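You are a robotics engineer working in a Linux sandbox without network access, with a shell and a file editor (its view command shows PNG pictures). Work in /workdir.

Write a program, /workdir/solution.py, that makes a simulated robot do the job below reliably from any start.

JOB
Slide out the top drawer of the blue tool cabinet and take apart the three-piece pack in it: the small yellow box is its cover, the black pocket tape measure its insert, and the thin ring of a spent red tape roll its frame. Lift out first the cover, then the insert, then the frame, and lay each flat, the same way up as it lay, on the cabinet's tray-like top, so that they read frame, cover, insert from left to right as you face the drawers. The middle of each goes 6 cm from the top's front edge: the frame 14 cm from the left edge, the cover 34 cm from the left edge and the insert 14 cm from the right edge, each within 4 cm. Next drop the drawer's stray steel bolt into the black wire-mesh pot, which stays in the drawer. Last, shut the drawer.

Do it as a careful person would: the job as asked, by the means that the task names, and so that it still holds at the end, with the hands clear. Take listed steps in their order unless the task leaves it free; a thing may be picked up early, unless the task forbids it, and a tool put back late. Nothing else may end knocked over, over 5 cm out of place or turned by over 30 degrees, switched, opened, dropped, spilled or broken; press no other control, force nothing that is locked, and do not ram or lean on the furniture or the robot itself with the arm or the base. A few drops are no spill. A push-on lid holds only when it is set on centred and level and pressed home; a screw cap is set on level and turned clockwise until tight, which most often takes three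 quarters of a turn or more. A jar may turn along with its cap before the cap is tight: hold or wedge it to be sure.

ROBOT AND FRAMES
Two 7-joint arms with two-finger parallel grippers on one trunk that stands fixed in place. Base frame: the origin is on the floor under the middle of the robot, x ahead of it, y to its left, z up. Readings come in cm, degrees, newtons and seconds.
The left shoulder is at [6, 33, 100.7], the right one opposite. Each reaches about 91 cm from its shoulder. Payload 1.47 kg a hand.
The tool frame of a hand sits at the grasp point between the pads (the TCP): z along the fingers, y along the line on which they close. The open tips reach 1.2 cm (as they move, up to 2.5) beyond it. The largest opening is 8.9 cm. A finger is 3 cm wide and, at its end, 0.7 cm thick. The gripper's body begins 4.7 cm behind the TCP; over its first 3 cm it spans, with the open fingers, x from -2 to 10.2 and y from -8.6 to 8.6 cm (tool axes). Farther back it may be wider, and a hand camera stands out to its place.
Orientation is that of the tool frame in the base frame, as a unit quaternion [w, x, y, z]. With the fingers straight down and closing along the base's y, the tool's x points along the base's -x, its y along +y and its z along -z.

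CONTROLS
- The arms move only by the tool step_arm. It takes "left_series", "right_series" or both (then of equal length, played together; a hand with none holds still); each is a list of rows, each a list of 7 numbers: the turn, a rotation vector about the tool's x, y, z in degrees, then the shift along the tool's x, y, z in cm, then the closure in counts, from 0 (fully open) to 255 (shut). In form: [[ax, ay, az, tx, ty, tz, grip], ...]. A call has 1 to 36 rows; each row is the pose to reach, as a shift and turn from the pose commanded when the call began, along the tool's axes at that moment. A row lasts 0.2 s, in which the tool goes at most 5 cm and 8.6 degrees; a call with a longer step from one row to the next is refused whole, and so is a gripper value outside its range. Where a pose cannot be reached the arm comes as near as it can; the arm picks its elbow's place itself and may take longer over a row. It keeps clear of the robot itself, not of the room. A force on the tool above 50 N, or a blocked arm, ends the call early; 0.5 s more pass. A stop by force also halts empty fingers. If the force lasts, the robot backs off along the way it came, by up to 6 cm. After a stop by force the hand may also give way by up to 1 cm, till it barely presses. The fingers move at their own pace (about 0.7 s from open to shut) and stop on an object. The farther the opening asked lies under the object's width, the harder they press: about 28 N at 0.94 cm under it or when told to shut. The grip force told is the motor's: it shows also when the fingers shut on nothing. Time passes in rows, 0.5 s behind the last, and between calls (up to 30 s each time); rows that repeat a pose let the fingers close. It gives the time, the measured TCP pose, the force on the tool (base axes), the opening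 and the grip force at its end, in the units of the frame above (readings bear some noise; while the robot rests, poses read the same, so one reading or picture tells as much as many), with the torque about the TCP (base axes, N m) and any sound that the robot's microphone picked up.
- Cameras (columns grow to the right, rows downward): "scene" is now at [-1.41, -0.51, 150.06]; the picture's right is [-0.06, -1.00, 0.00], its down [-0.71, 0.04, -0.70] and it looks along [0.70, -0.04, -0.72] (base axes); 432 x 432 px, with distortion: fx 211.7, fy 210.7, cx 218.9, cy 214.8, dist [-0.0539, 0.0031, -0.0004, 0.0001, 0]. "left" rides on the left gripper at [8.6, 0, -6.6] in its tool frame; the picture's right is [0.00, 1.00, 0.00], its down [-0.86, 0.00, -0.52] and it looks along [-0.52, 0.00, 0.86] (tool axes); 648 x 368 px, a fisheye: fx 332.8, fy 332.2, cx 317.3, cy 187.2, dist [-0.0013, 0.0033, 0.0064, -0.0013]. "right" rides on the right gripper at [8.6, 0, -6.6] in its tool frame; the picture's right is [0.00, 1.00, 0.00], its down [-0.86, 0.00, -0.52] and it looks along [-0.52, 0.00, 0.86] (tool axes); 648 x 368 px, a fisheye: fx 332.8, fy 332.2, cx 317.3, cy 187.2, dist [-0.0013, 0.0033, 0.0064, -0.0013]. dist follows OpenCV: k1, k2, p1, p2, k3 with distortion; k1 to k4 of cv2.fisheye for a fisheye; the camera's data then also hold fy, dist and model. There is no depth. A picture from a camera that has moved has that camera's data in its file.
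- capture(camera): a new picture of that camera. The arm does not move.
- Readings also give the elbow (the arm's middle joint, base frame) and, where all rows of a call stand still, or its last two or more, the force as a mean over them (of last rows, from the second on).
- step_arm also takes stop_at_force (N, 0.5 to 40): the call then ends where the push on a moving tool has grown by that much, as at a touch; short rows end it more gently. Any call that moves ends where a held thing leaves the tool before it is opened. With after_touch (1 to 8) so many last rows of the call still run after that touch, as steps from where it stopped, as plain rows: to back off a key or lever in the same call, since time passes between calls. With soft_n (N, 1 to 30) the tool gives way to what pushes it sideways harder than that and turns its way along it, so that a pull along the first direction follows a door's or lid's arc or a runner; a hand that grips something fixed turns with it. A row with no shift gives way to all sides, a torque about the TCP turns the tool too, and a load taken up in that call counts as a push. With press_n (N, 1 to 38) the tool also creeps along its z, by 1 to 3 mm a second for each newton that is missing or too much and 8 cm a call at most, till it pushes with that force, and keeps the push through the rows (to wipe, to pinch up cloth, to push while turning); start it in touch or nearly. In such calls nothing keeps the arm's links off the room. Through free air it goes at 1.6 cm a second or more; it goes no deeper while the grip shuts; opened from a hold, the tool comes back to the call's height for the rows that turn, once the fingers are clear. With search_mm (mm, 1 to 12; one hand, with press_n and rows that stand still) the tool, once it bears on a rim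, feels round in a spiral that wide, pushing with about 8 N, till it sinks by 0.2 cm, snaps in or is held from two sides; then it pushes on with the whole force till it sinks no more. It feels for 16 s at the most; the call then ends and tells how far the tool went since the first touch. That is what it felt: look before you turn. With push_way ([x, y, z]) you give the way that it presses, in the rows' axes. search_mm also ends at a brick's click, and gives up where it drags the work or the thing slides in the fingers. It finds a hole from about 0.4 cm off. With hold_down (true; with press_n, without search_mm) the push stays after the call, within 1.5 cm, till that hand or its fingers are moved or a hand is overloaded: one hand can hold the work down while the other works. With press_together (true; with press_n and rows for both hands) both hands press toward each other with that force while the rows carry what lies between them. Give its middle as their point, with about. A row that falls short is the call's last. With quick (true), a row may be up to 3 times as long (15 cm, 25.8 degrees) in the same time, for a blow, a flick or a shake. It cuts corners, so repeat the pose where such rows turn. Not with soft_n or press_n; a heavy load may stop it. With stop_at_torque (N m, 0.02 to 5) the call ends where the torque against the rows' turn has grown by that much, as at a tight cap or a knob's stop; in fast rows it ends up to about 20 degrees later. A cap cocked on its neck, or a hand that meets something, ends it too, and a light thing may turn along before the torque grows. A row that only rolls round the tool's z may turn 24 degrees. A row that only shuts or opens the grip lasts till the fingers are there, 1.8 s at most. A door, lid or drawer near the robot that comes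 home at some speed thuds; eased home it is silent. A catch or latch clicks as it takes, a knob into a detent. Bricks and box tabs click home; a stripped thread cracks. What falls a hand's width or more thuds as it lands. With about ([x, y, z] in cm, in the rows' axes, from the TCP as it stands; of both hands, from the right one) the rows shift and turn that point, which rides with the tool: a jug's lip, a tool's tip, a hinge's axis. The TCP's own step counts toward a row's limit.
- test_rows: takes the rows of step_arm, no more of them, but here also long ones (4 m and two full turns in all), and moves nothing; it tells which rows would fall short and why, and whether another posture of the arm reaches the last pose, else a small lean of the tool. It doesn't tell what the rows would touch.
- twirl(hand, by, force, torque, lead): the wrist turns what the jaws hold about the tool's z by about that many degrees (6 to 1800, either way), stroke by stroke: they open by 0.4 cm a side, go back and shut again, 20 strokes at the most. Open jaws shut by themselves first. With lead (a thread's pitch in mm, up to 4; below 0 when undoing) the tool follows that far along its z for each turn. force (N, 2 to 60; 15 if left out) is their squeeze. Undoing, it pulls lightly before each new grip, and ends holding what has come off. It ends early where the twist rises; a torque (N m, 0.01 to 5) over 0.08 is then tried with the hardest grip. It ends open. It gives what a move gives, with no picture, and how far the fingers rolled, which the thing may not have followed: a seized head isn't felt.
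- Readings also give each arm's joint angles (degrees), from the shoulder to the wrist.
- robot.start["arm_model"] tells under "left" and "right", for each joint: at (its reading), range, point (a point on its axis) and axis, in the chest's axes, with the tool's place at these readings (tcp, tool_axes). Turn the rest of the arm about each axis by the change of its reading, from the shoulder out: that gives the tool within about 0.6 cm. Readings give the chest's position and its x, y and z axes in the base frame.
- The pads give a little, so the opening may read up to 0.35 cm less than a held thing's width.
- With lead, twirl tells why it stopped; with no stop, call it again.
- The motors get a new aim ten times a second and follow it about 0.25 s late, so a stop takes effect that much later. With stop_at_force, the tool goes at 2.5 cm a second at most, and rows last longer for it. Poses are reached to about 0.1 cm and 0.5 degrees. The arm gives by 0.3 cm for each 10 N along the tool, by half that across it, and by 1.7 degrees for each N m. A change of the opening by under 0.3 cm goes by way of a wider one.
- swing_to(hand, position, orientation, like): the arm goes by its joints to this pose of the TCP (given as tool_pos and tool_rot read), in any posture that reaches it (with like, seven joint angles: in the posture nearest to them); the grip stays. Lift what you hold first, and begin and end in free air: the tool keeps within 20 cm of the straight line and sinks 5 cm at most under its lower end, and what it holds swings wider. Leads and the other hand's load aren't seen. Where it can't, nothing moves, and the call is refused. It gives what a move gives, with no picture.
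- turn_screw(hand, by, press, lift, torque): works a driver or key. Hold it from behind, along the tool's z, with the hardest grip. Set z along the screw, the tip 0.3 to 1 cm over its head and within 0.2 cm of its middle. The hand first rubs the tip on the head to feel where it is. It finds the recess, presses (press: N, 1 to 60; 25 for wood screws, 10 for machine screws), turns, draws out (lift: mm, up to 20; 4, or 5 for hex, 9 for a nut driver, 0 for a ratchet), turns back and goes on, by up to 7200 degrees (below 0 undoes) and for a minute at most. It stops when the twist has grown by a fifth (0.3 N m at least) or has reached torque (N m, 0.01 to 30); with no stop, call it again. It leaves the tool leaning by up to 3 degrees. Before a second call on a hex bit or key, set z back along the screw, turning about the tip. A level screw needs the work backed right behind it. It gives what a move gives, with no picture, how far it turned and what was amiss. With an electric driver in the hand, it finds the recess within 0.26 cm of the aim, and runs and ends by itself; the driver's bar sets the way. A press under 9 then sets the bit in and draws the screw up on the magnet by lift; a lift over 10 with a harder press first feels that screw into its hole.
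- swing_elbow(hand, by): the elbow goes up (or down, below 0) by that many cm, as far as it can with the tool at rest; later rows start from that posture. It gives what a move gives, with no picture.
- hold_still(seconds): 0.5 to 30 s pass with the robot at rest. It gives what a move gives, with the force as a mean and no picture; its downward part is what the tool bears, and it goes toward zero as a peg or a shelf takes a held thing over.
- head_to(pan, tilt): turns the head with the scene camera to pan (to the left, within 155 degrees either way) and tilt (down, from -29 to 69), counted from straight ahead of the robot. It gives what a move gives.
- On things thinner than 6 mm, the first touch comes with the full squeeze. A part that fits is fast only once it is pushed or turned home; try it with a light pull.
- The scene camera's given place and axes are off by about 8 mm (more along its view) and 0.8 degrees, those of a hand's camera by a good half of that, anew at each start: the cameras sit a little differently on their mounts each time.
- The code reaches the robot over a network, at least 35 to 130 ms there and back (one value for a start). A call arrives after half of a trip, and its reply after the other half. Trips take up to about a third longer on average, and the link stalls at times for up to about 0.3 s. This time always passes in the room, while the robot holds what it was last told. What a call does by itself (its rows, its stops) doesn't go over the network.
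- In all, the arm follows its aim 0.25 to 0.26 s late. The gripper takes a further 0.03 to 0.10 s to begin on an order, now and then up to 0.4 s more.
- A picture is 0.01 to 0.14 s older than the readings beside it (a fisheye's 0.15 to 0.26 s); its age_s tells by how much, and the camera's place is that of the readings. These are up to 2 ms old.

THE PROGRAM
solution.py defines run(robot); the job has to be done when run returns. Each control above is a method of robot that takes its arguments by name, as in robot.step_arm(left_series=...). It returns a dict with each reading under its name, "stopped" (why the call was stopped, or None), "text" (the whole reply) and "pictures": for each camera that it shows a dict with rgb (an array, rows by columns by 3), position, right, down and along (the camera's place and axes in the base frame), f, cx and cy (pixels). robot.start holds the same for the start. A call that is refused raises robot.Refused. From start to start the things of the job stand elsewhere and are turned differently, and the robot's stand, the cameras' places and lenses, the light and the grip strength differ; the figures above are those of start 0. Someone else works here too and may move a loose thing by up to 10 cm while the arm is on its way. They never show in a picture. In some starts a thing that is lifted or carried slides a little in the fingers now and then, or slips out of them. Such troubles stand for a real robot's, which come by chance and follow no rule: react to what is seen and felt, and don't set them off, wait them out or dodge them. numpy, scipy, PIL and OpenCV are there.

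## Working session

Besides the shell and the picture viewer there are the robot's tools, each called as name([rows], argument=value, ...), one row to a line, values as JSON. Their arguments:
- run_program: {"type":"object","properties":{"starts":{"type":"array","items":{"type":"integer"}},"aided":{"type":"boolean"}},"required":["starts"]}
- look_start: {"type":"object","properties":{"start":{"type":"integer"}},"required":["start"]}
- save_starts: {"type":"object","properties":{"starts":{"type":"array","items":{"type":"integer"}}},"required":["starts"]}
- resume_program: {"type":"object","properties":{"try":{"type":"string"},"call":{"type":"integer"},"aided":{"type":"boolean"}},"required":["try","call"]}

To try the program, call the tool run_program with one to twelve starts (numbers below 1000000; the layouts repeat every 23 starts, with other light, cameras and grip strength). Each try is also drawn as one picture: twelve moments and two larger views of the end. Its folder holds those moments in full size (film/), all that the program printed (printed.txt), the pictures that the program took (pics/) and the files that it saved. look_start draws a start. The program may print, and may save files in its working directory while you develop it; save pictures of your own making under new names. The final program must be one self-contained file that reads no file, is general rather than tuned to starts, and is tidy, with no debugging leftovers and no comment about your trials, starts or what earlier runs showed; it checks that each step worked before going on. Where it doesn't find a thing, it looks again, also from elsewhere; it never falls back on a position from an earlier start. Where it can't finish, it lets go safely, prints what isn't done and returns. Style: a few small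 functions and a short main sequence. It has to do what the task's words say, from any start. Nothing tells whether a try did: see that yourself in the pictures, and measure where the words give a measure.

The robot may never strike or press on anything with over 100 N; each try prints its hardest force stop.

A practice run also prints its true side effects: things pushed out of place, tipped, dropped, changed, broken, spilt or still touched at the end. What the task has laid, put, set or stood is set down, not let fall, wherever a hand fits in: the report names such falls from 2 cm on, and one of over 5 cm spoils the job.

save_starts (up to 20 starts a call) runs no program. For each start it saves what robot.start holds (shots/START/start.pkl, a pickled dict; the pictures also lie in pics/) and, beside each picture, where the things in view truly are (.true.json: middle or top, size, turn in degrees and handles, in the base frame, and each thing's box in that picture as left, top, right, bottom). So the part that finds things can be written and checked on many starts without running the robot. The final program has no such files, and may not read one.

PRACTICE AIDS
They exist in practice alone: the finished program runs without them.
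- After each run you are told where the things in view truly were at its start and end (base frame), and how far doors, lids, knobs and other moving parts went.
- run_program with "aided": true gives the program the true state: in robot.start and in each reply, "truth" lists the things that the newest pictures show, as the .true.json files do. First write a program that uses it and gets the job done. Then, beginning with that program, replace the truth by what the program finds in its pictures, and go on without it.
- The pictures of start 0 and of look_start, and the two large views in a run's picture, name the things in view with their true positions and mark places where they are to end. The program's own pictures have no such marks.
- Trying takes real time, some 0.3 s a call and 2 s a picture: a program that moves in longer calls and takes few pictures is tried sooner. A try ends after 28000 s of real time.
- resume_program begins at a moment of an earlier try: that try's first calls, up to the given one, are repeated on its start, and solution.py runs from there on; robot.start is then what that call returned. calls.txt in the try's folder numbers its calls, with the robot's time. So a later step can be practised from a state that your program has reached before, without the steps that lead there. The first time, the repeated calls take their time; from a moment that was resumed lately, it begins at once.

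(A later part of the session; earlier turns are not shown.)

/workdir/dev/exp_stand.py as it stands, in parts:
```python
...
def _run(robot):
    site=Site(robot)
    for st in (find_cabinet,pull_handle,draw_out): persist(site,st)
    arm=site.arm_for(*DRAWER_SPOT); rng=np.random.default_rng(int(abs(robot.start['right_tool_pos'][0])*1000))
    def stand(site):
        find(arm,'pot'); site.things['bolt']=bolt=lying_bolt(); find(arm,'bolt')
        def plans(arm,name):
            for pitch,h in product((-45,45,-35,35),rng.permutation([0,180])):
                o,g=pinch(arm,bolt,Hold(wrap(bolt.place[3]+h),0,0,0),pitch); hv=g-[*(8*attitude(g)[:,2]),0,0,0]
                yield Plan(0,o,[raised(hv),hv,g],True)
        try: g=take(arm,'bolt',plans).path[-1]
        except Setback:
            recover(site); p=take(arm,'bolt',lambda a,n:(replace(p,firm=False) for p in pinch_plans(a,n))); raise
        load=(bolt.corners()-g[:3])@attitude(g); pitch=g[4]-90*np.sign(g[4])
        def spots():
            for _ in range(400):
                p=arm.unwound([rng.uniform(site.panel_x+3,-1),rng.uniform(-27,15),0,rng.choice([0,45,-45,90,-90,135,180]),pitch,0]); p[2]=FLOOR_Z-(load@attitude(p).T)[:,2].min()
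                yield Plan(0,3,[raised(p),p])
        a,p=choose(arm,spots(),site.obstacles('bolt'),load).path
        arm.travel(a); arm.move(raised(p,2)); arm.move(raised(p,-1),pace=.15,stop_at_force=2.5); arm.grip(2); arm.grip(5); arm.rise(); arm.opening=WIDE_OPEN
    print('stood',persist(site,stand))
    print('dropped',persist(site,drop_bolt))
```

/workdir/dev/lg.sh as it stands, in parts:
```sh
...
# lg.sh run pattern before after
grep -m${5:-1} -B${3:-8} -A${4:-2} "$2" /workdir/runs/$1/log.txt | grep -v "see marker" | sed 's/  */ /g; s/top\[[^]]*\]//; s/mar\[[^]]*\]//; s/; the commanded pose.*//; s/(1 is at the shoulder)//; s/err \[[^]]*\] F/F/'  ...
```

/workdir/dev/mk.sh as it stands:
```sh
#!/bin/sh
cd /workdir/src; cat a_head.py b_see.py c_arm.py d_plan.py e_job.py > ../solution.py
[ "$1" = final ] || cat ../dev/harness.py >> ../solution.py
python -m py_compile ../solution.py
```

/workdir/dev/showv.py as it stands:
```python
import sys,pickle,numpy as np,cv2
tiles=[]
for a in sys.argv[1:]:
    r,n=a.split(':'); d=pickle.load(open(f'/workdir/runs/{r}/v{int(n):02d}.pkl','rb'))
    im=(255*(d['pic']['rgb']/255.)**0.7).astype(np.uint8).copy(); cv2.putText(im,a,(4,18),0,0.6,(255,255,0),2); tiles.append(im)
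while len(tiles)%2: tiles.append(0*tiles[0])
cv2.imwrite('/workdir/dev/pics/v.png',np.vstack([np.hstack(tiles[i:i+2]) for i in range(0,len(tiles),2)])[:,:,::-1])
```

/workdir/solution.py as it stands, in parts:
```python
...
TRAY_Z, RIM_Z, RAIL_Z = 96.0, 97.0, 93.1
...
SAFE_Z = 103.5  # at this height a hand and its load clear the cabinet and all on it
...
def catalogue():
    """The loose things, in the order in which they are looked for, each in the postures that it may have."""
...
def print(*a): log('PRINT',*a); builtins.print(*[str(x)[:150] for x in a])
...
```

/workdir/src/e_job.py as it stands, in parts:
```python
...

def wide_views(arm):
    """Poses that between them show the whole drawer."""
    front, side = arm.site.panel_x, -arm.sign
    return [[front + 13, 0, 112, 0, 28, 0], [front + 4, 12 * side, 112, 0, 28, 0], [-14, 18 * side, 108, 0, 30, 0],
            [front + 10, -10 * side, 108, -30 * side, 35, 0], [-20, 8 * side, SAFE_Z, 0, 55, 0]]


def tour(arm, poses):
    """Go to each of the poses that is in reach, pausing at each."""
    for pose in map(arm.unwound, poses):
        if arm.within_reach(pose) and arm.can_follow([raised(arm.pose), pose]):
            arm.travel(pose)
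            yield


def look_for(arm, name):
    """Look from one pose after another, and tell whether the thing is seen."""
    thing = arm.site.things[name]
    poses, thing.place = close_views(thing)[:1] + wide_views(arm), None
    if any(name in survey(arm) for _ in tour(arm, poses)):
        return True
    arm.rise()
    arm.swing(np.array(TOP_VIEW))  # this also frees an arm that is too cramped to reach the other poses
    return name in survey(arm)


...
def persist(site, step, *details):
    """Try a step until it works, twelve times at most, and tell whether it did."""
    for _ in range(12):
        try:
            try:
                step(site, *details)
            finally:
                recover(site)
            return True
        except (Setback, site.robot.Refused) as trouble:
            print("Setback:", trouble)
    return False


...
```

View /workdir/dev/pics/v.png

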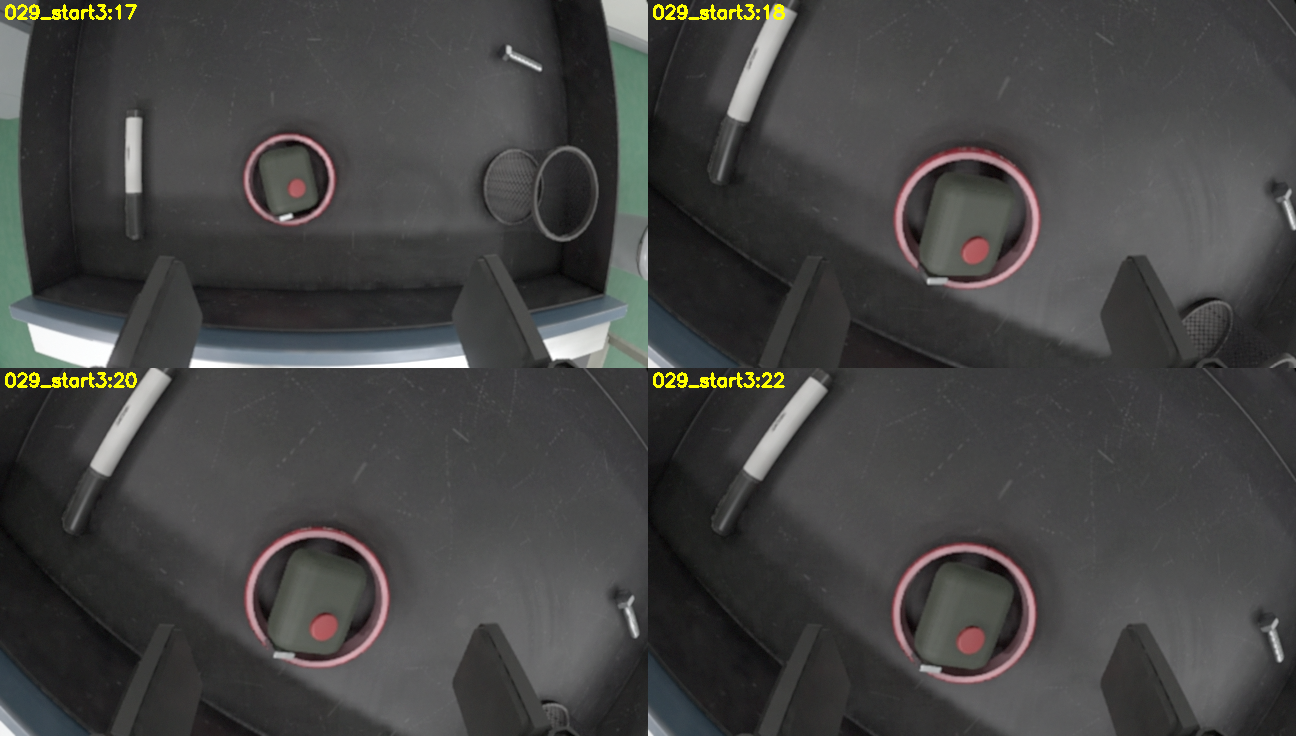

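```bash
cd /workdir && python - <<'EOF'
p='src/e_job.py'; s=open(p).read()
old=s[s.index('def wide_views(arm):'):s.index('def tour(')]
new='''def wide_views(arm, thing):
    """Poses that between them show the whole drawer and, if the thing may lie there, the front of the top."""
    front, side = arm.site.panel_x, -arm.sign
    drawer = [[front + 13, 0, 112, 0, 28, 0], [front + 4, 12 * side, 112, 0, 28, 0], [-14, 18 * side, 108, 0, 30, 0],
              [front + 10, -10 * side, 108, -30 * side, 35, 0], [-20, 8 * side, SAFE_Z, 0, 55, 0]]
    return drawer + [[-10, y * side, SAFE_Z + 6, 0, 45, 0] for y in (-20, 0, 20) if TRAY_Z in thing.supports]


'''
s=s.replace(old,new).replace("wide_views(arm), None","wide_views(arm, thing), None")
s=s.replace("twelve times at most","twenty times at most").replace("for _ in range(12):","for _ in range(20):")
open(p,'w').write(s)
p='dev/exp_stand.py'; s=open(p).read()
s=s.replace("lying_bolt()","catalogue()['bolt'][0]").replace("    print('stood',persist(site,stand))","    print('stood',persist(site,stand)); site.things['bolt']=catalogue()['bolt'][0]")
open(p,'w').write(s)
EOF
awk 'length>120' src/*.py; dev/mk.sh; cat dev/exp_stand.py >> solution.py; for r in runs/028_*; do echo $r $(grep -h "stood\|dropped" $r/printed.txt) $(grep -o "bol\[[^]]*\]" $r/log.txt | uniq | tr '\n' ' ' | cut -c1-200); done
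```

```text
runs/028_start0 stood False dropped True bol[-22.8,-21.6,81.9,156.1,0.0] bol[-23.6,-17.5,81.9,155.1,0.0] bol[-23.5,-17.5,81.9,153.1,0.0] bol[-23.5,-17.6,81.9,152.1,0.0] bol[-23.6,-17.4,81.9,151.1,0.0] bol[-23.3,-17.7,81.9,152.1,0.0] bol[-23.
runs/028_start1 stood False dropped False bol[-28.8,-14.9,81.9,112.8,0.0]
runs/028_start13 stood True dropped True bol[-32.0,-18.1,81.9,7.9,0.0] bol[-17.1,-21.9,81.7,105.9,94.0] bol[-8.9,-9.9,100.0,-174.1,117.0] bol[-3.1,-9.5,81.4,89.9,119.0]
runs/028_start14 stood True dropped True bol[-26.5,-22.8,81.9,-20.6,0.0] bol[-25.8,-19.6,81.9,-35.6,0.0] bol[-31.7,-20.1,81.7,67.4,94.0] bol[-8.8,-1.3,100.1,171.4,76.0] bol[-0.3,0.5,82.1,6.4,94.0]
runs/028_start19 stood True dropped True bol[-11.7,2.7,81.9,-146.8,0.0] bol[-12.4,10.6,81.9,-146.8,0.0] bol[-11.4,-9.2,81.7,-68.8,94.0] bol[-8.6,-8.2,99.9,176.2,115.0] bol[-2.4,-9.6,82.2,-82.8,58.0]
runs/028_start20 stood True dropped True bol[-18.2,-10.9,81.9,157.8,0.0] bol[-10.9,-25.1,80.8,92.8,120.0] bol[-18.3,-23.8,81.7,-143.2,94.0] bol[-18.6,-23.3,81.7,-137.2,94.0] bol[-18.7,-21.5,81.7,-83.2,94.0] bol[-10.4,-3.8,100.0,175.8,66.0] b
runs/028_start3 stood False dropped True bol[-10.3,-23.4,81.9,-102.7,0.0] bol[-9.8,-19.5,81.9,-102.7,0.0] bol[-9.9,-19.6,81.9,-102.7,0.0] bol[-9.9,-19.4,81.9,-102.7,0.0] bol[-13.1,-10.2,81.9,-131.7,0.0] bol[-11.9,-11.7,81.9,-132.7,0.0] bol[-
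runs/028_start9 stood True dropped True bol[-25.7,-7.2,81.9,-157.7,0.0] bol[-23.5,-13.4,81.9,-141.7,0.0] bol[-23.3,-13.4,81.9,-139.7,0.0] bol[-22.9,-24.8,81.7,114.3,94.0] bol[-9.1,-6.9,103.4,175.3,57.0] bol[-4.7,-7.6,81.6,-171.7,60.0]
```

run_program(starts=[9,13,14,19,20], aided=true)

```text
start 9: the program ran to its end; ended at 980 s after 693 calls; force stops 0; side effects: none; picture: runs/030_start9/film.png
truly, at the start (base frame, cm): top tool cabinet drawer middle [76.2, 10.0, 85.2], slid to 0.0 (shut 0.0, open 37.5); tool cabinet top top [86.8, 10.0, 96.0], turned -90.0 degrees
truly, at the end (base frame, cm): top tool cabinet drawer middle [38.7, 10.0, 85.2], slid to 37.5 (shut 0.0, open 37.5); washer box middle [40.5, 10.0, 86.0], turned 180.0 degrees; tool cabinet top top [86.8, 10.0, 96.0], turned -90.0 degrees; spent tape roll middle [40.4, 10.0, 82.9], turned 180.0 degrees; bolt middle [49.7, -2.1, 84.8], turned -40.0 degrees; pen pot middle [58.9, 3.1, 86.8], turned 98.0 degrees; marker pen middle [40.4, 30.0, 82.8], turned 180.0 degrees; second tool cabinet drawer middle [76.2, 10.0, 72.6], slid to 0.0 (shut 0.0, open 37.5)
truly, parts that move: top tool cabinet drawer slides from 0 (shut) to 375 (open) mm: 0 at the start, 0 to 375 on the way, 375 at the end; second tool cabinet drawer slides from 0 (shut) to 375 (open) mm: 0 at the start, 0 to 0 on the way, 0 at the end; third tool cabinet drawer slides from 0 (shut) to 375 (open) mm: 0 at the start, 0 to 0 on the way, 0 at the end
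Setback: the bolt had to be shifted into the open first
Setback: the right hand did not get through: stopped in row 24 (right hand): the held thing left the tool; the commanded pose is now the measured one
Setback: the bolt had to be shifted into the open first
stood True
Setback: the bolt is not in the pot
Setback: the bolt is not in the pot
Setback: the bolt is not in the pot
Setback: the bolt is not in the pot
Setback: the bolt is not in the pot
Setback: the bolt is not in the pot
Setback: the bolt is not in the pot
Setback: the bolt is not in the pot
Setback: the bolt is not in the pot
Setback: the bolt is not in the pot
Setback: the bolt is not in the pot
Setback: the bolt is not in the pot
Setback: the bolt is not in the pot
Setback: the bolt is not in the pot
Setback: the bolt is not in the pot
Setback: the bolt is not in the pot
Setback: the bolt is not in the pot
Setback: the bolt is not in the pot
Setback: the bolt is not in the pot
Setback: the bolt is not in the pot
dropped False

start 13: the program ran to its end; ended at 175 s after 82 calls; force stops 0; side effects: none; picture: runs/030_start13/film.png
truly, at the start (base frame, cm): top tool cabinet drawer middle [81.2, 0.0, 85.2], slid to 0.0 (shut 0.0, open 37.5); tool cabinet top top [91.8, 0.0, 96.0], turned -90.0 degrees
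truly, at the end (base frame, cm): top tool cabinet drawer middle [43.7, 0.0, 85.2], slid to 37.5 (shut 0.0, open 37.5); washer box middle [45.5, 0.0, 86.0], turned 180.0 degrees; tool cabinet top top [91.8, 0.0, 96.0], turned -90.0 degrees; spent tape roll middle [45.4, 0.0, 82.9], turned 180.0 degrees; bolt middle [65.7, -10.5, 85.1], turned -99.0 degrees; pen pot middle [66.0, -10.3, 86.8], turned -15.0 degrees; marker pen middle [45.4, 20.0, 82.8], turned 180.0 degrees; second tool cabinet drawer middle [81.2, 0.0, 72.6], slid to 0.0 (shut 0.0, open 37.5)
truly, parts that move: top tool cabinet drawer slides from 0 (shut) to 375 (open) mm: 0 at the start, 0 to 375 on the way, 375 at the end; second tool cabinet drawer slides from 0 (shut) to 375 (open) mm: 0 at the start, 0 to 0 on the way, 0 at the end; third tool cabinet drawer slides from 0 (shut) to 375 (open) mm: 0 at the start, 0 to 0 on the way, 0 at the end
stood True
dropped True

start 14: the program ran to its end; ended at 206 s after 106 calls; force stops 0; side effects: none; picture: runs/030_start14/film.png
truly, at the start (base frame, cm): top tool cabinet drawer middle [76.2, 5.0, 85.2], slid to 0.0 (shut 0.0, open 37.5); tool cabinet top top [86.8, 5.0, 96.0], turned -90.0 degrees
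truly, at the end (base frame, cm): top tool cabinet drawer middle [38.7, 5.0, 85.2], slid to 37.5 (shut 0.0, open 37.5); washer box middle [40.5, 5.0, 86.0], turned 180.0 degrees; tool cabinet top top [86.8, 5.0, 96.0], turned -90.0 degrees; spent tape roll middle [40.4, 5.0, 82.9], turned 180.0 degrees; bolt middle [63.2, 3.0, 82.8], turned 23.0 degrees; pen pot middle [62.8, 4.0, 86.8], turned 142.0 degrees; marker pen middle [40.4, 25.0, 82.8], turned 180.0 degrees; second tool cabinet drawer middle [76.2, 5.0, 72.6], slid to 0.0 (shut 0.0, open 37.5)
truly, parts that move: top tool cabinet drawer slides from 0 (shut) to 375 (open) mm: 0 at the start, 0 to 375 on the way, 375 at the end; second tool cabinet drawer slides from 0 (shut) to 375 (open) mm: 0 at the start, 0 to 0 on the way, 0 at the end; third tool cabinet drawer slides from 0 (shut) to 375 (open) mm: 0 at the start, 0 to 0 on the way, 0 at the end
Setback: the bolt had to be shifted into the open first
stood True
dropped True

start 19: the program ran to its end; ended at 253 s after 124 calls; force stops 0; side effects: none; picture: runs/030_start19/film.png
truly, at the start (base frame, cm): top tool cabinet drawer middle [60.9, -60.9, 85.2], slid to 0.0 (shut 0.0, open 37.5); tool cabinet top top [68.4, -68.4, 96.0], turned -135.0 degrees
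truly, at the end (base frame, cm): top tool cabinet drawer middle [36.5, -36.5, 85.2], slid to 34.52 (shut 0.0, open 37.5); washer box middle [37.8, -37.8, 86.0], turned 135.0 degrees; tool cabinet top top [68.4, -68.4, 96.0], turned -135.0 degrees; spent tape roll middle [37.7, -37.7, 82.9], turned 135.0 degrees; bolt middle [44.5, -56.2, 85.1], turned 129.0 degrees; pen pot middle [44.8, -56.3, 86.8], turned 167.0 degrees; marker pen middle [51.9, -23.6, 82.8], turned 135.0 degrees; second tool cabinet drawer middle [60.9, -60.9, 72.6], slid to 0.0 (shut 0.0, open 37.5)
truly, parts that move: top tool cabinet drawer slides from 0 (shut) to 375 (open) mm: 0 at the start, 0 to 345.3 on the way, 345.2 at the end; second tool cabinet drawer slides from 0 (shut) to 375 (open) mm: 0 at the start, 0 to 0 on the way, 0 at the end; third tool cabinet drawer slides from 0 (shut) to 375 (open) mm: 0 at the start, 0 to 0 on the way, 0 at the end; fourth tool cabinet drawer slides from 0 (shut) to 375 (open) mm: 0 at the start, 0 to 0 on the way, 0 at the end
Setback: the bolt had to be shifted into the open first
stood True
Setback: the bolt has been moved
dropped True

start 20: the program ran to its end; ended at 269 s after 135 calls; force stops 0; side effects: none; picture: runs/030_start20/film.png
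truly, at the start (base frame, cm): top tool cabinet drawer middle [76.2, 5.0, 85.2], slid to 0.0 (shut 0.0, open 37.5); tool cabinet top top [86.8, 5.0, 96.0], turned -90.0 degrees
truly, at the end (base frame, cm): top tool cabinet drawer middle [38.7, 5.0, 85.2], slid to 37.5 (shut 0.0, open 37.5); washer box middle [40.5, 5.0, 86.0], turned 180.0 degrees; tool cabinet top top [86.8, 5.0, 96.0], turned -90.0 degrees; spent tape roll middle [40.4, 5.0, 82.9], turned 180.0 degrees; bolt middle [56.1, 1.6, 85.2], turned 50.0 degrees; pen pot middle [56.1, 1.4, 86.8], turned 61.0 degrees; marker pen middle [40.4, 25.0, 82.8], turned 180.0 degrees; second tool cabinet drawer middle [76.2, 5.0, 72.6], slid to 0.0 (shut 0.0, open 37.5)
truly, parts that move: top tool cabinet drawer slides from 0 (shut) to 375 (open) mm: 0 at the start, 0 to 375 on the way, 375 at the end; second tool cabinet drawer slides from 0 (shut) to 375 (open) mm: 0 at the start, 0 to 0 on the way, 0 at the end; third tool cabinet drawer slides from 0 (shut) to 375 (open) mm: 0 at the start, 0 to 0 on the way, 0 at the end
Setback: the right hand did not get through: stopped in row 14 (right hand): the held thing left the tool; the commanded pose is now the measured one
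stood True
Setback: the bolt has been moved
dropped True
```

```bash
cd /workdir && awk '/stood True/{f=1} f' runs/030_start9/log.txt | grep -v "see \(marker\|cover\|frame\|insert\)" | head -48 | sed 's/  */ /g; s/top\[[^]]*\]//; s/mar\[[^]]*\]//; s/cov\[[^]]*\]//; s/fra\[[^]]*\]//;s/; the commanded pose.*//; s/err \[[^]]*\] F.*//' | cut -c1-150; for s in 13 14 19 20; do echo == $s; awk '/stood True/{f=1} f' runs/030_start$s/log.txt | grep "see bolt" | head -8; done
```

```text
PRINT stood True
115 t238.2 move right [-10. -6.9 105.5 0. 28. 0. ] 
116 VIEW 14 D 37.82 D37.5    bol[-14.0,-11.6,81.8,-40.0,86.0] pot[-4.8,-6.4,81.9,98.0,0.0] 
 see pot [-4.87 -6.7 81.9 0. ] 0.99 err [-0.07 -0.26 0. 0. ]
 see bolt None 0.39 err 
118 t242.3 move right [-22.8 0. 112. -0. 28. 0. ] 
119 VIEW 15 D 37.82 D37.5    bol[-14.0,-11.6,81.8,-40.0,86.0] pot[-4.8,-6.4,81.9,98.0,0.0] 
 see pot [-4.82 -6.9 81.9 0. ] 0.81 err [-0.02 -0.46 0. 0. ]
 see bolt None 0.39 err 
121 t246.4 move right [-31.8 -12. 112. 0. 28. 0. ] 
122 VIEW 16 D 37.82 D37.5    bol[-14.0,-11.6,81.8,-40.0,86.0] pot[-4.8,-6.4,81.9,98.0,0.0] 
 see pot None 0.34 err 
 see bolt None 0.44 err 
 see bolt None 0.44 err 
124 t250.8 move right [-14. -18. 108. 0. 30. 0.] 
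125 VIEW 17 D 37.82 D37.5    bol[-14.0,-11.6,81.8,-40.0,86.0] pot[-4.8,-6.4,81.9,98.0,0.0]
 see pot [-4.77 -6.65 81.9 0. ] 0.88 err [ 0.03 -0.21 0. 0. ]
 see bolt None 0.54 err 
127 t255.5 move right [-25.8 10. 108. 30. 35. 0. ] 
128 VIEW 18 D 37.82 D37.5    bol[-14.0,-11.6,81.8,-40.0,86.0] pot[-4.8,-6.4,81.9,98.0,0.0] 
 see pot [-4.67 -7.1 81.9 0. ] 0.58 err [ 0.13 -0.66 0. 0. ]
 see bolt None 0.44 err 
130 t260.5 move right [-20. -8. 103.5 -0. 55. 0. ] 
131 VIEW 19 D 37.82 D37.5    bol[-14.0,-11.6,81.8,-40.0,86.0] pot[-4.8,-6.4,81.9,98.0,0.0] 
 see pot [-4.72 -6.8 81.9 0. ] 0.75 err [ 0.08 -0.36 0. 0. ]
 see bolt None 0.52 err 
132 t264.1 swing right [-22. 0. 120. 0. 50. 0.] 
133 VIEW 20 D 37.82 D37.5    bol[-14.0,-11.6,81.8,-40.0,86.0] pot[-4.8,-6.4,81.9,98.0,0.0]
 see pot [-4.72 -6.8 81.9 0. ] 0.79 err [ 0.08 -0.36 0. 0. ]
 see bolt None 0.43 err 
135 t268.4 move right [-10. -6.8 105.5 -0. 28. 0. ] 
136 VIEW 21 D 37.82 D37.5    bol[-14.0,-11.6,81.8,-40.0,86.0] pot[-4.8,-6.4,81.9,98.0,0.0] 
 see pot [-4.87 -6.7 81.9 0. ] 1.0 err [-0.07 -0.26 0. 0. ]
 see bolt None 0.4 err 
138 t271.6 move right [-10. -6.7 105.5 0. 28. 0. ] 
139 VIEW 22 D 37.82 D37.5    bol[-14.0,-11.6,81.8,-40.0,86.0] pot[-4.8,-6.4,81.9,98.0,0.0] 
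141 t273.5 move right [-15. -6.7 105.5 0. 38. 0. ] 
142 VIEW 23 D 37.82 D37.5    bol[-14.0,-11.6,81.8,-40.0,86.0] pot[-4.8,-6.4,81.9,98.0,0.0] 
PRINT Setback: the bolt is not in the pot
144 t275.4 move right [-10. -6.7 105.5 0. 28. 0. ] 
145 VIEW 24 D 37.82 D37.5    bol[-14.0,-11.6,81.8,-40.0,86.0] pot[-4.8,-6.4,81.9,98.0,0.0] 
 see pot [-4.87 -6.7 81.9 0. ] 1.05 err [-0.07 -0.26 0. 0. ]
 see bolt None 0.4 err 
147 t279.5 move right [-22.8 0. 112. -0. 28. 0. ] 
148 VIEW 25 D 37.82 D37.5    bol[-14.0,-11.6,81.8,-40.0,86.0] pot[-4.8,-6.4,81.9,98.0,0.0] 
 see pot [-4.82 -6.9 81.9 0. ] 0.8 err [-0.02 -0.46 0. 0. ]
 see bolt None 0.42 err 
150 t283.1 move right [-31.8 -12. 112. 0. 28. 0. ] 
== 13
   see bolt None 0.36 err 
   see bolt [-17.36 -21.85  81.9    0.  ] 0.79 err [-0.22  0.05  0.2   0.  ]
   see bolt [-17.06 -22.25  81.9    0.  ] 0.8 err [ 0.08 -0.35  0.2   0.  ]
   see bolt None 0.47 err 
   see bolt None 0.52 err 
== 14
   see bolt None 0.42 err 
   see bolt None 0.4 err 
   see bolt None 0.39 err 
   see bolt [-31.92 -20.45  81.9    0.  ] 0.69 err [-0.02 -0.36  0.2   0.  ]
   see bolt [-31.82 -20.4   81.9    0.  ] 0.76 err [ 0.08 -0.31  0.2   0.  ]
   see bolt None 0.35 err 
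   see bolt None 0.5 err 
   see bolt None 0.41 err 
== 19
   see bolt None 0.46 err 
   see bolt [-21.61 -28.65  81.9  257.2 ] 0.71 err [ -0.29  -1.69   0.2  -35.96]
   see bolt None 0.33 err 
   see bolt None 0.49 err 
   see bolt [-21.21 -27.2   81.9    0.  ] 0.86 err [ 0.11 -0.24  0.2   0.  ]
   see bolt None 0.46 err 
   see bolt None 0.49 err 
   see bolt [-21.21 -27.15  81.9    0.  ] 0.85 err [ 0.11 -0.19  0.2   0.  ]
== 20
   see bolt None 0.47 err 
   see bolt None 0.41 err 
   see bolt None 0.44 err 
   see bolt None 0.38 err 
   see bolt None 0.35 err 
   see bolt None 0.43 err 
   see bolt [-17.18 -27.5   81.9  290.  ] 0.53 err [ 1.01 -3.21  0.1  43.16]
   see bolt None 0.46 err 
```

```bash
cd /workdir && python dev/showv.py 030_start9:14 030_start9:15 030_start9:16 030_start9:17 030_start9:18 030_start9:19
```

```text
(no output)
```

View /workdir/dev/pics/v.png

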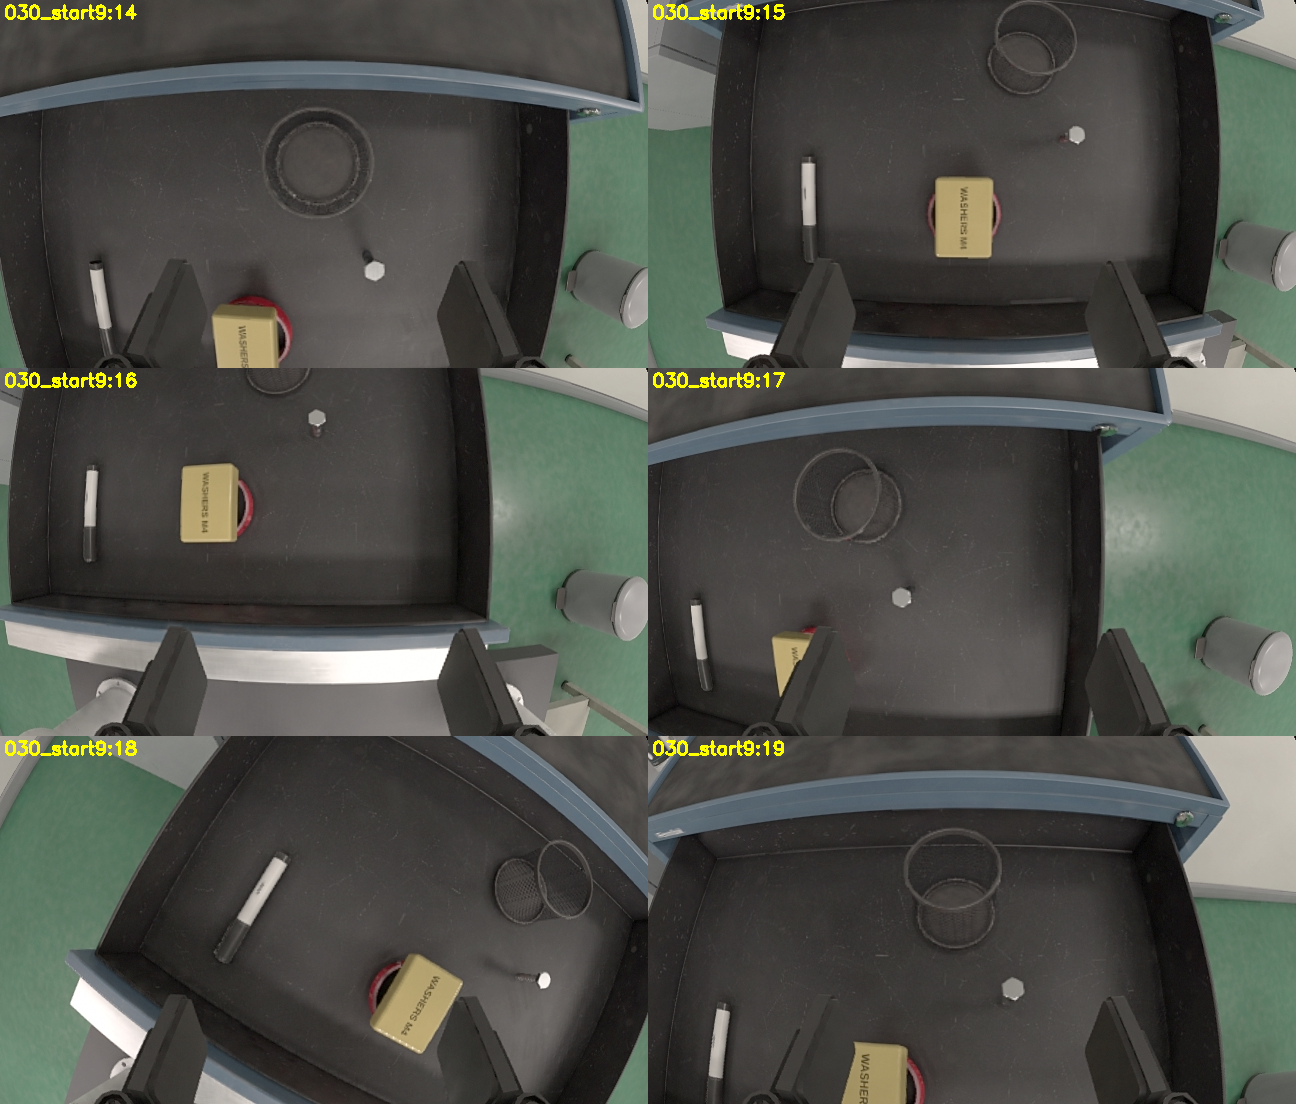

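```bash
cd /workdir && dev/mk.sh final && cp solution.py dev/final_v2.py && wc -l solution.py && grep -n "pickle\|open(\|truth\|log(" solution.py; python -m pyflakes solution.py 2>&1 | head
```

```text
967 solution.py
179:    light = np.log(cv2.GaussianBlur(picture["rgb"].max(2).astype(np.float32), (0, 0), 0.8) + 10)
201:    light = np.log((r + g + b) / 3 + 8)
202:    surround = np.log(cv2.medianBlur(rgb.mean(2).astype(np.uint8), 51).astype(np.float32) + 8)
211:        "white": (np.log(np.min([r, g, b], 0) + 8) - typical - 0.4) / 0.4,
python3.13: No module named pyflakes
```

run_program(starts=[215,216,217,218,219,220,221,222,223,224,225,226])

```text
start 215: the program ran to its end; ended at 337 s after 155 calls; force stops 0; side effects: none; picture: runs/031_start215/film.png
truly, at the start (base frame, cm): top tool cabinet drawer middle [76.2, 0.0, 85.2], slid to 0.0 (shut 0.0, open 37.5); tool cabinet top top [86.8, 0.0, 96.0], turned -90.0 degrees
truly, at the end (base frame, cm): top tool cabinet drawer middle [76.2, 0.0, 85.2], slid to -0.0 (shut 0.0, open 37.5); washer box middle [71.4, 0.3, 97.5], turned 165.0 degrees; tool cabinet top top [86.8, 0.0, 96.0], turned -90.0 degrees; pocket tape measure middle [69.6, -19.8, 97.3], turned 180.0 degrees; spent tape roll middle [71.0, 20.4, 97.0], turned -179.0 degrees
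truly, parts that move: top tool cabinet drawer slides from 0 (shut) to 375 (open) mm: 0 at the start, 0 to 375 on the way, -0 at the end; second tool cabinet drawer slides from 0 (shut) to 375 (open) mm: 0 at the start, 0 to 0 on the way, 0 at the end; third tool cabinet drawer slides from 0 (shut) to 375 (open) mm: 0 at the start, 0 to 0 on the way, 0 at the end
The job is done.

start 216: the program ran to its end; ended at 417 s after 197 calls; force stops 0; side effects: none; picture: runs/031_start216/film.png
truly, at the start (base frame, cm): top tool cabinet drawer middle [76.2, 10.0, 85.2], slid to 0.0 (shut 0.0, open 37.5); tool cabinet top top [86.8, 10.0, 96.0], turned -90.0 degrees
truly, at the end (base frame, cm): top tool cabinet drawer middle [76.2, 10.0, 85.2], slid to -0.0 (shut 0.0, open 37.5); washer box middle [71.0, 9.9, 97.5], turned -180.0 degrees; tool cabinet top top [86.8, 10.0, 96.0], turned -90.0 degrees; pocket tape measure middle [69.7, -10.1, 97.3], turned -179.0 degrees; spent tape roll middle [70.8, 29.8, 97.0], turned -115.0 degrees
truly, parts that move: top tool cabinet drawer slides from 0 (shut) to 375 (open) mm: 0 at the start, 0 to 375 on the way, -0 at the end; second tool cabinet drawer slides from 0 (shut) to 375 (open) mm: 0 at the start, 0 to 0 on the way, 0 at the end; third tool cabinet drawer slides from 0 (shut) to 375 (open) mm: 0 at the start, 0 to 0 on the way, 0 at the end; fourth tool cabinet drawer slides from 0 (shut) to 375 (open) mm: 0 at the start, 0 to 0 on the way, 0 at the end
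Setback: the right hand did not get through: stopped in row 9 (right hand): the held thing left the tool; the commanded pose is now the measured one
Setback: the left hand did not get through: stopped in row 10 (left hand): the held thing left the tool; the commanded pose is now the measured one
Setback: the left hand did not get through: stopped in row 16 (left hand): the held thing left the tool; the commanded pose is now the measured one
The job is done.

start 217: the program ran to its end; ended at 397 s after 187 calls; force stops 0; side effects: none; picture: runs/031_start217/film.png
truly, at the start (base frame, cm): top tool cabinet drawer middle [81.2, 5.0, 85.2], slid to 0.0 (shut 0.0, open 37.5); tool cabinet top top [91.8, 5.0, 96.0], turned -90.0 degrees
truly, at the end (base frame, cm): top tool cabinet drawer middle [81.2, 5.0, 85.2], slid to -0.0 (shut 0.0, open 37.5); washer box middle [76.7, 5.2, 97.5], turned 165.0 degrees; tool cabinet top top [91.8, 5.0, 96.0], turned -90.0 degrees; pocket tape measure middle [74.8, -14.8, 97.3], turned -165.0 degrees; spent tape roll middle [76.0, 24.9, 97.0], turned -178.0 degrees
truly, parts that move: top tool cabinet drawer slides from 0 (shut) to 375 (open) mm: 0 at the start, 0 to 375 on the way, -0 at the end; second tool cabinet drawer slides from 0 (shut) to 375 (open) mm: 0 at the start, 0 to 0 on the way, 0 at the end; third tool cabinet drawer slides from 0 (shut) to 375 (open) mm: 0 at the start, 0 to 0 on the way, 0 at the end; fourth tool cabinet drawer slides from 0 (shut) to 375 (open) mm: 0 at the start, 0 to 0 on the way, 0 at the end
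Setback: the left hand did not get through: stopped in row 15 (left hand): the held thing left the tool; the commanded pose is now the measured one
Setback: the right hand did not get through: stopped in row 9 (right hand): the held thing left the tool; the commanded pose is now the measured one
The job is done.

start 218: the program ran to its end; ended at 355 s after 163 calls; force stops 0; side effects: none; picture: runs/031_start218/film.png
truly, at the start (base frame, cm): top tool cabinet drawer middle [81.2, 5.0, 85.2], slid to 0.0 (shut 0.0, open 37.5); tool cabinet top top [91.8, 5.0, 96.0], turned -90.0 degrees
truly, at the end (base frame, cm): top tool cabinet drawer middle [81.2, 5.0, 85.2], slid to -0.0 (shut 0.0, open 37.5); washer box middle [76.0, 5.6, 97.5], turned -180.0 degrees; tool cabinet top top [91.8, 5.0, 96.0], turned -90.0 degrees; pocket tape measure middle [74.7, -14.5, 97.3], turned -165.0 degrees; spent tape roll middle [76.2, 25.3, 97.0], turned -169.0 degrees
truly, parts that move: top tool cabinet drawer slides from 0 (shut) to 375 (open) mm: 0 at the start, 0 to 375 on the way, -0 at the end; second tool cabinet drawer slides from 0 (shut) to 375 (open) mm: 0 at the start, 0 to 0 on the way, 0 at the end; third tool cabinet drawer slides from 0 (shut) to 375 (open) mm: 0 at the start, 0 to 0 on the way, 0 at the end
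Setback: it found no way there; nothing moved
Setback: the left hand did not get through: stopped in row 13 (left hand): the held thing left the tool; the commanded pose is now the measured one
Setback: it found no way there; nothing moved
The job is done.

start 219: the program ran to its end; ended at 366 s after 165 calls; force stops 0; side effects: none; picture: runs/031_start219/film.png
truly, at the start (base frame, cm): top tool cabinet drawer middle [76.2, 5.0, 85.2], slid to 0.0 (shut 0.0, open 37.5); tool cabinet top top [86.8, 5.0, 96.0], turned -90.0 degrees
truly, at the end (base frame, cm): top tool cabinet drawer middle [76.2, 5.0, 85.2], slid to -0.0 (shut 0.0, open 37.5); washer box middle [71.2, 5.3, 97.5], turned -180.0 degrees; tool cabinet top top [86.8, 5.0, 96.0], turned -90.0 degrees; pocket tape measure middle [69.8, -14.8, 97.3], turned -180.0 degrees; spent tape roll middle [71.0, 24.1, 97.0], turned -179.0 degrees
truly, parts that move: top tool cabinet drawer slides from 0 (shut) to 375 (open) mm: 0 at the start, 0 to 375 on the way, -0 at the end; second tool cabinet drawer slides from 0 (shut) to 375 (open) mm: 0 at the start, 0 to 0 on the way, 0 at the end; third tool cabinet drawer slides from 0 (shut) to 375 (open) mm: 0 at the start, 0 to 0 on the way, 0 at the end
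Setback: the hand does not hold the frame
The job is done.

start 220: the program ran to its end; ended at 327 s after 145 calls; force stops 0; side effects: none; picture: runs/031_start220/film.png
truly, at the start (base frame, cm): top tool cabinet drawer middle [81.2, 0.0, 85.2], slid to 0.0 (shut 0.0, open 37.5); tool cabinet top top [91.8, 0.0, 96.0], turned -90.0 degrees
truly, at the end (base frame, cm): top tool cabinet drawer middle [81.2, 0.0, 85.2], slid to -0.0 (shut 0.0, open 37.5); washer box middle [76.6, -0.3, 97.5], turned -165.0 degrees; tool cabinet top top [91.8, 0.0, 96.0], turned -90.0 degrees; pocket tape measure middle [74.9, -20.2, 97.3], turned -180.0 degrees; spent tape roll middle [76.2, 19.9, 97.0], turned -175.0 degrees
truly, parts that move: top tool cabinet drawer slides from 0 (shut) to 375 (open) mm: 0 at the start, 0 to 375 on the way, -0 at the end; second tool cabinet drawer slides from 0 (shut) to 375 (open) mm: 0 at the start, 0 to 0 on the way, 0 at the end; third tool cabinet drawer slides from 0 (shut) to 375 (open) mm: 0 at the start, 0 to 0 on the way, 0 at the end
The job is done.

start 221: the program ran to its end; ended at 384 s after 183 calls; force stops 0; side effects: none; picture: runs/031_start221/film.png
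truly, at the start (base frame, cm): top tool cabinet drawer middle [76.2, 5.0, 85.2], slid to 0.0 (shut 0.0, open 37.5); tool cabinet top top [86.8, 5.0, 96.0], turned -90.0 degrees
truly, at the end (base frame, cm): top tool cabinet drawer middle [76.2, 5.0, 85.2], slid to -0.0 (shut 0.0, open 37.5); washer box middle [70.6, 5.0, 97.5], turned -179.0 degrees; tool cabinet top top [86.8, 5.0, 96.0], turned -90.0 degrees; pocket tape measure middle [69.6, -14.8, 97.3], turned -180.0 degrees; spent tape roll middle [70.8, 24.1, 97.0], turned -164.0 degrees; bolt middle [98.8, 5.4, 85.1], turned 179.0 degrees; pen pot middle [99.8, 4.0, 86.8], turned 134.0 degrees
truly, parts that move: top tool cabinet drawer slides from 0 (shut) to 375 (open) mm: 0 at the start, 0 to 375 on the way, -0 at the end; second tool cabinet drawer slides from 0 (shut) to 375 (open) mm: 0 at the start, 0 to 0 on the way, 0 at the end; third tool cabinet drawer slides from 0 (shut) to 375 (open) mm: 0 at the start, 0 to 0 on the way, 0 at the end
Setback: the right hand did not get through: stopped in row 15 (right hand): the held thing left the tool; the commanded pose is now the measured one
Setback: the right hand did not get through: stopped in row 11 (right hand): the held thing left the tool; the commanded pose is now the measured one
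The job is done.

start 222: the program ran to its end; ended at 395 s after 182 calls; force stops 0; side effects: none; picture: runs/031_start222/film.png
truly, at the start (base frame, cm): top tool cabinet drawer middle [81.2, 5.0, 85.2], slid to 0.0 (shut 0.0, open 37.5); tool cabinet top top [91.8, 5.0, 96.0], turned -90.0 degrees
truly, at the end (base frame, cm): top tool cabinet drawer middle [81.2, 5.0, 85.2], slid to -0.0 (shut 0.0, open 37.5); washer box middle [75.8, 4.6, 97.5], turned -179.0 degrees; tool cabinet top top [91.8, 5.0, 96.0], turned -90.0 degrees; pocket tape measure middle [75.0, -15.3, 97.3], turned -165.0 degrees; spent tape roll middle [76.1, 24.3, 97.0], turned 171.0 degrees
truly, parts that move: top tool cabinet drawer slides from 0 (shut) to 375 (open) mm: 0 at the start, 0 to 375 on the way, -0 at the end; second tool cabinet drawer slides from 0 (shut) to 375 (open) mm: 0 at the start, 0 to 0 on the way, 0 at the end; third tool cabinet drawer slides from 0 (shut) to 375 (open) mm: 0 at the start, 0 to 0 on the way, 0 at the end
Setback: the right hand did not get through: stopped in row 10 (right hand): the held thing left the tool; the commanded pose is now the measured one
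Setback: the bolt had to be shifted into the open first
The job is done.

start 223: the program ran to its end; ended at 328 s after 148 calls; force stops 0; side effects: none; picture: runs/031_start223/film.png
truly, at the start (base frame, cm): top tool cabinet drawer middle [76.2, 5.0, 85.2], slid to 0.0 (shut 0.0, open 37.5); tool cabinet top top [86.8, 5.0, 96.0], turned -90.0 degrees
truly, at the end (base frame, cm): top tool cabinet drawer middle [76.2, 5.0, 85.2], slid to -0.0 (shut 0.0, open 37.5); washer box middle [70.8, 5.3, 97.5], turned 179.0 degrees; tool cabinet top top [86.8, 5.0, 96.0], turned -90.0 degrees; pocket tape measure middle [69.6, -14.7, 97.3], turned 179.0 degrees; spent tape roll middle [71.2, 25.1, 97.0], turned 177.0 degrees
truly, parts that move: top tool cabinet drawer slides from 0 (shut) to 375 (open) mm: 0 at the start, 0 to 375 on the way, -0 at the end; second tool cabinet drawer slides from 0 (shut) to 375 (open) mm: 0 at the start, 0 to 0 on the way, 0 at the end; third tool cabinet drawer slides from 0 (shut) to 375 (open) mm: 0 at the start, 0 to 0 on the way, 0 at the end
The job is done.

start 224: the program ran to its end; ended at 448 s after 199 calls; force stops 0; side effects: roll spent tipped; picture: runs/031_start224/film.png
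truly, at the start (base frame, cm): top tool cabinet drawer middle [81.2, 5.0, 85.2], slid to 0.0 (shut 0.0, open 37.5); tool cabinet top top [91.8, 5.0, 96.0], turned -90.0 degrees
truly, at the end (base frame, cm): top tool cabinet drawer middle [81.2, 5.0, 85.2], slid to -0.0 (shut 0.0, open 37.5); washer box middle [76.0, 5.5, 97.5], turned 180.0 degrees; tool cabinet top top [91.8, 5.0, 96.0], turned -90.0 degrees; pocket tape measure middle [74.5, -14.7, 97.3], turned 180.0 degrees; spent tape roll middle [76.2, 25.0, 97.0], turned -2.0 degrees; bolt middle [104.4, -5.2, 85.1], turned -113.0 degrees; pen pot middle [106.2, -3.4, 86.8], turned 68.0 degrees
truly, parts that move: top tool cabinet drawer slides from 0 (shut) to 375 (open) mm: 0 at the start, 0 to 375 on the way, -0 at the end; second tool cabinet drawer slides from 0 (shut) to 375 (open) mm: 0 at the start, 0 to 0 on the way, 0 at the end; third tool cabinet drawer slides from 0 (shut) to 375 (open) mm: 0 at the start, 0 to 0 on the way, 0 at the end
Setback: the right hand did not get through: stopped in row 15 (right hand): the held thing left the tool; the commanded pose is now the measured one
Setback: the left hand did not get through: stopped in row 18 (left hand): the held thing left the tool; the commanded pose is now the measured one
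Setback: the bolt had to be shifted into the open first
The job is done.

start 225: the program ran to its end; ended at 454 s after 211 calls; force stops 0; side effects: none; picture: runs/031_start225/film.png
truly, at the start (base frame, cm): top tool cabinet drawer middle [64.5, -57.4, 85.2], slid to 0.0 (shut 0.0, open 37.5); tool cabinet top top [72.0, -64.9, 96.0], turned -135.0 degrees
truly, at the end (base frame, cm): top tool cabinet drawer middle [64.5, -57.4, 85.2], slid to -0.0 (shut 0.0, open 37.5); washer box middle [61.1, -54.2, 97.5], turned 135.0 degrees; tool cabinet top top [72.0, -64.9, 96.0], turned -135.0 degrees; pocket tape measure middle [46.0, -67.5, 97.3], turned 135.0 degrees; spent tape roll middle [75.0, -40.1, 97.0], turned -173.0 degrees
truly, parts that move: top tool cabinet drawer slides from 0 (shut) to 375 (open) mm: 0 at the start, 0 to 346.4 on the way, -0 at the end; second tool cabinet drawer slides from 0 (shut) to 375 (open) mm: 0 at the start, 0 to 0 on the way, 0 at the end; third tool cabinet drawer slides from 0 (shut) to 375 (open) mm: 0 at the start, 0 to 0 on the way, 0 at the end; fourth tool cabinet drawer slides from 0 (shut) to 375 (open) mm: 0 at the start, 0 to 0 on the way, 0 at the end
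Setback: the right hand did not get through: stopped in row 9 (right hand): the held thing left the tool; the commanded pose is now the measured one
Setback: the right hand did not get through: stopped in row 16 (right hand): the held thing left the tool; the commanded pose is now the measured one
Setback: the hand does not hold the frame
Setback: the right hand did not get through: stopped in row 9 (right hand): the held thing left the tool; the commanded pose is now the measured one
Setback: the bolt had to be shifted into the open first
The job is done.

start 226: the program ran to its end; ended at 360 s after 165 calls; force stops 0; side effects: spent tape roll was let fall 3 cm into its place; picture: runs/031_start226/film.png
truly, at the start (base frame, cm): top tool cabinet drawer middle [60.9, -60.9, 85.2], slid to 0.0 (shut 0.0, open 37.5); tool cabinet top top [68.4, -68.4, 96.0], turned -135.0 degrees
truly, at the end (base frame, cm): top tool cabinet drawer middle [60.9, -60.9, 85.2], slid to -0.0 (shut 0.0, open 37.5); washer box middle [57.4, -57.2, 97.5], turned 135.0 degrees; tool cabinet top top [68.4, -68.4, 96.0], turned -135.0 degrees; pocket tape measure middle [42.3, -70.5, 97.3], turned 135.0 degrees; spent tape roll middle [71.8, -42.3, 97.0], turned 140.0 degrees
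truly, parts that move: top tool cabinet drawer slides from 0 (shut) to 375 (open) mm: 0 at the start, 0 to 346.3 on the way, -0 at the end; second tool cabinet drawer slides from 0 (shut) to 375 (open) mm: 0 at the start, 0 to 0 on the way, 0 at the end; third tool cabinet drawer slides from 0 (shut) to 375 (open) mm: 0 at the start, 0 to 0 on the way, 0 at the end; fourth tool cabinet drawer slides from 0 (shut) to 375 (open) mm: 0 at the start, 0 to 0 on the way, 0 at the end
Setback: the right hand did not get through: stopped in row 12 (right hand): the held thing left the tool; the commanded pose is now the measured one
Setback: the insert had to be shifted into the open first
The job is done.
```

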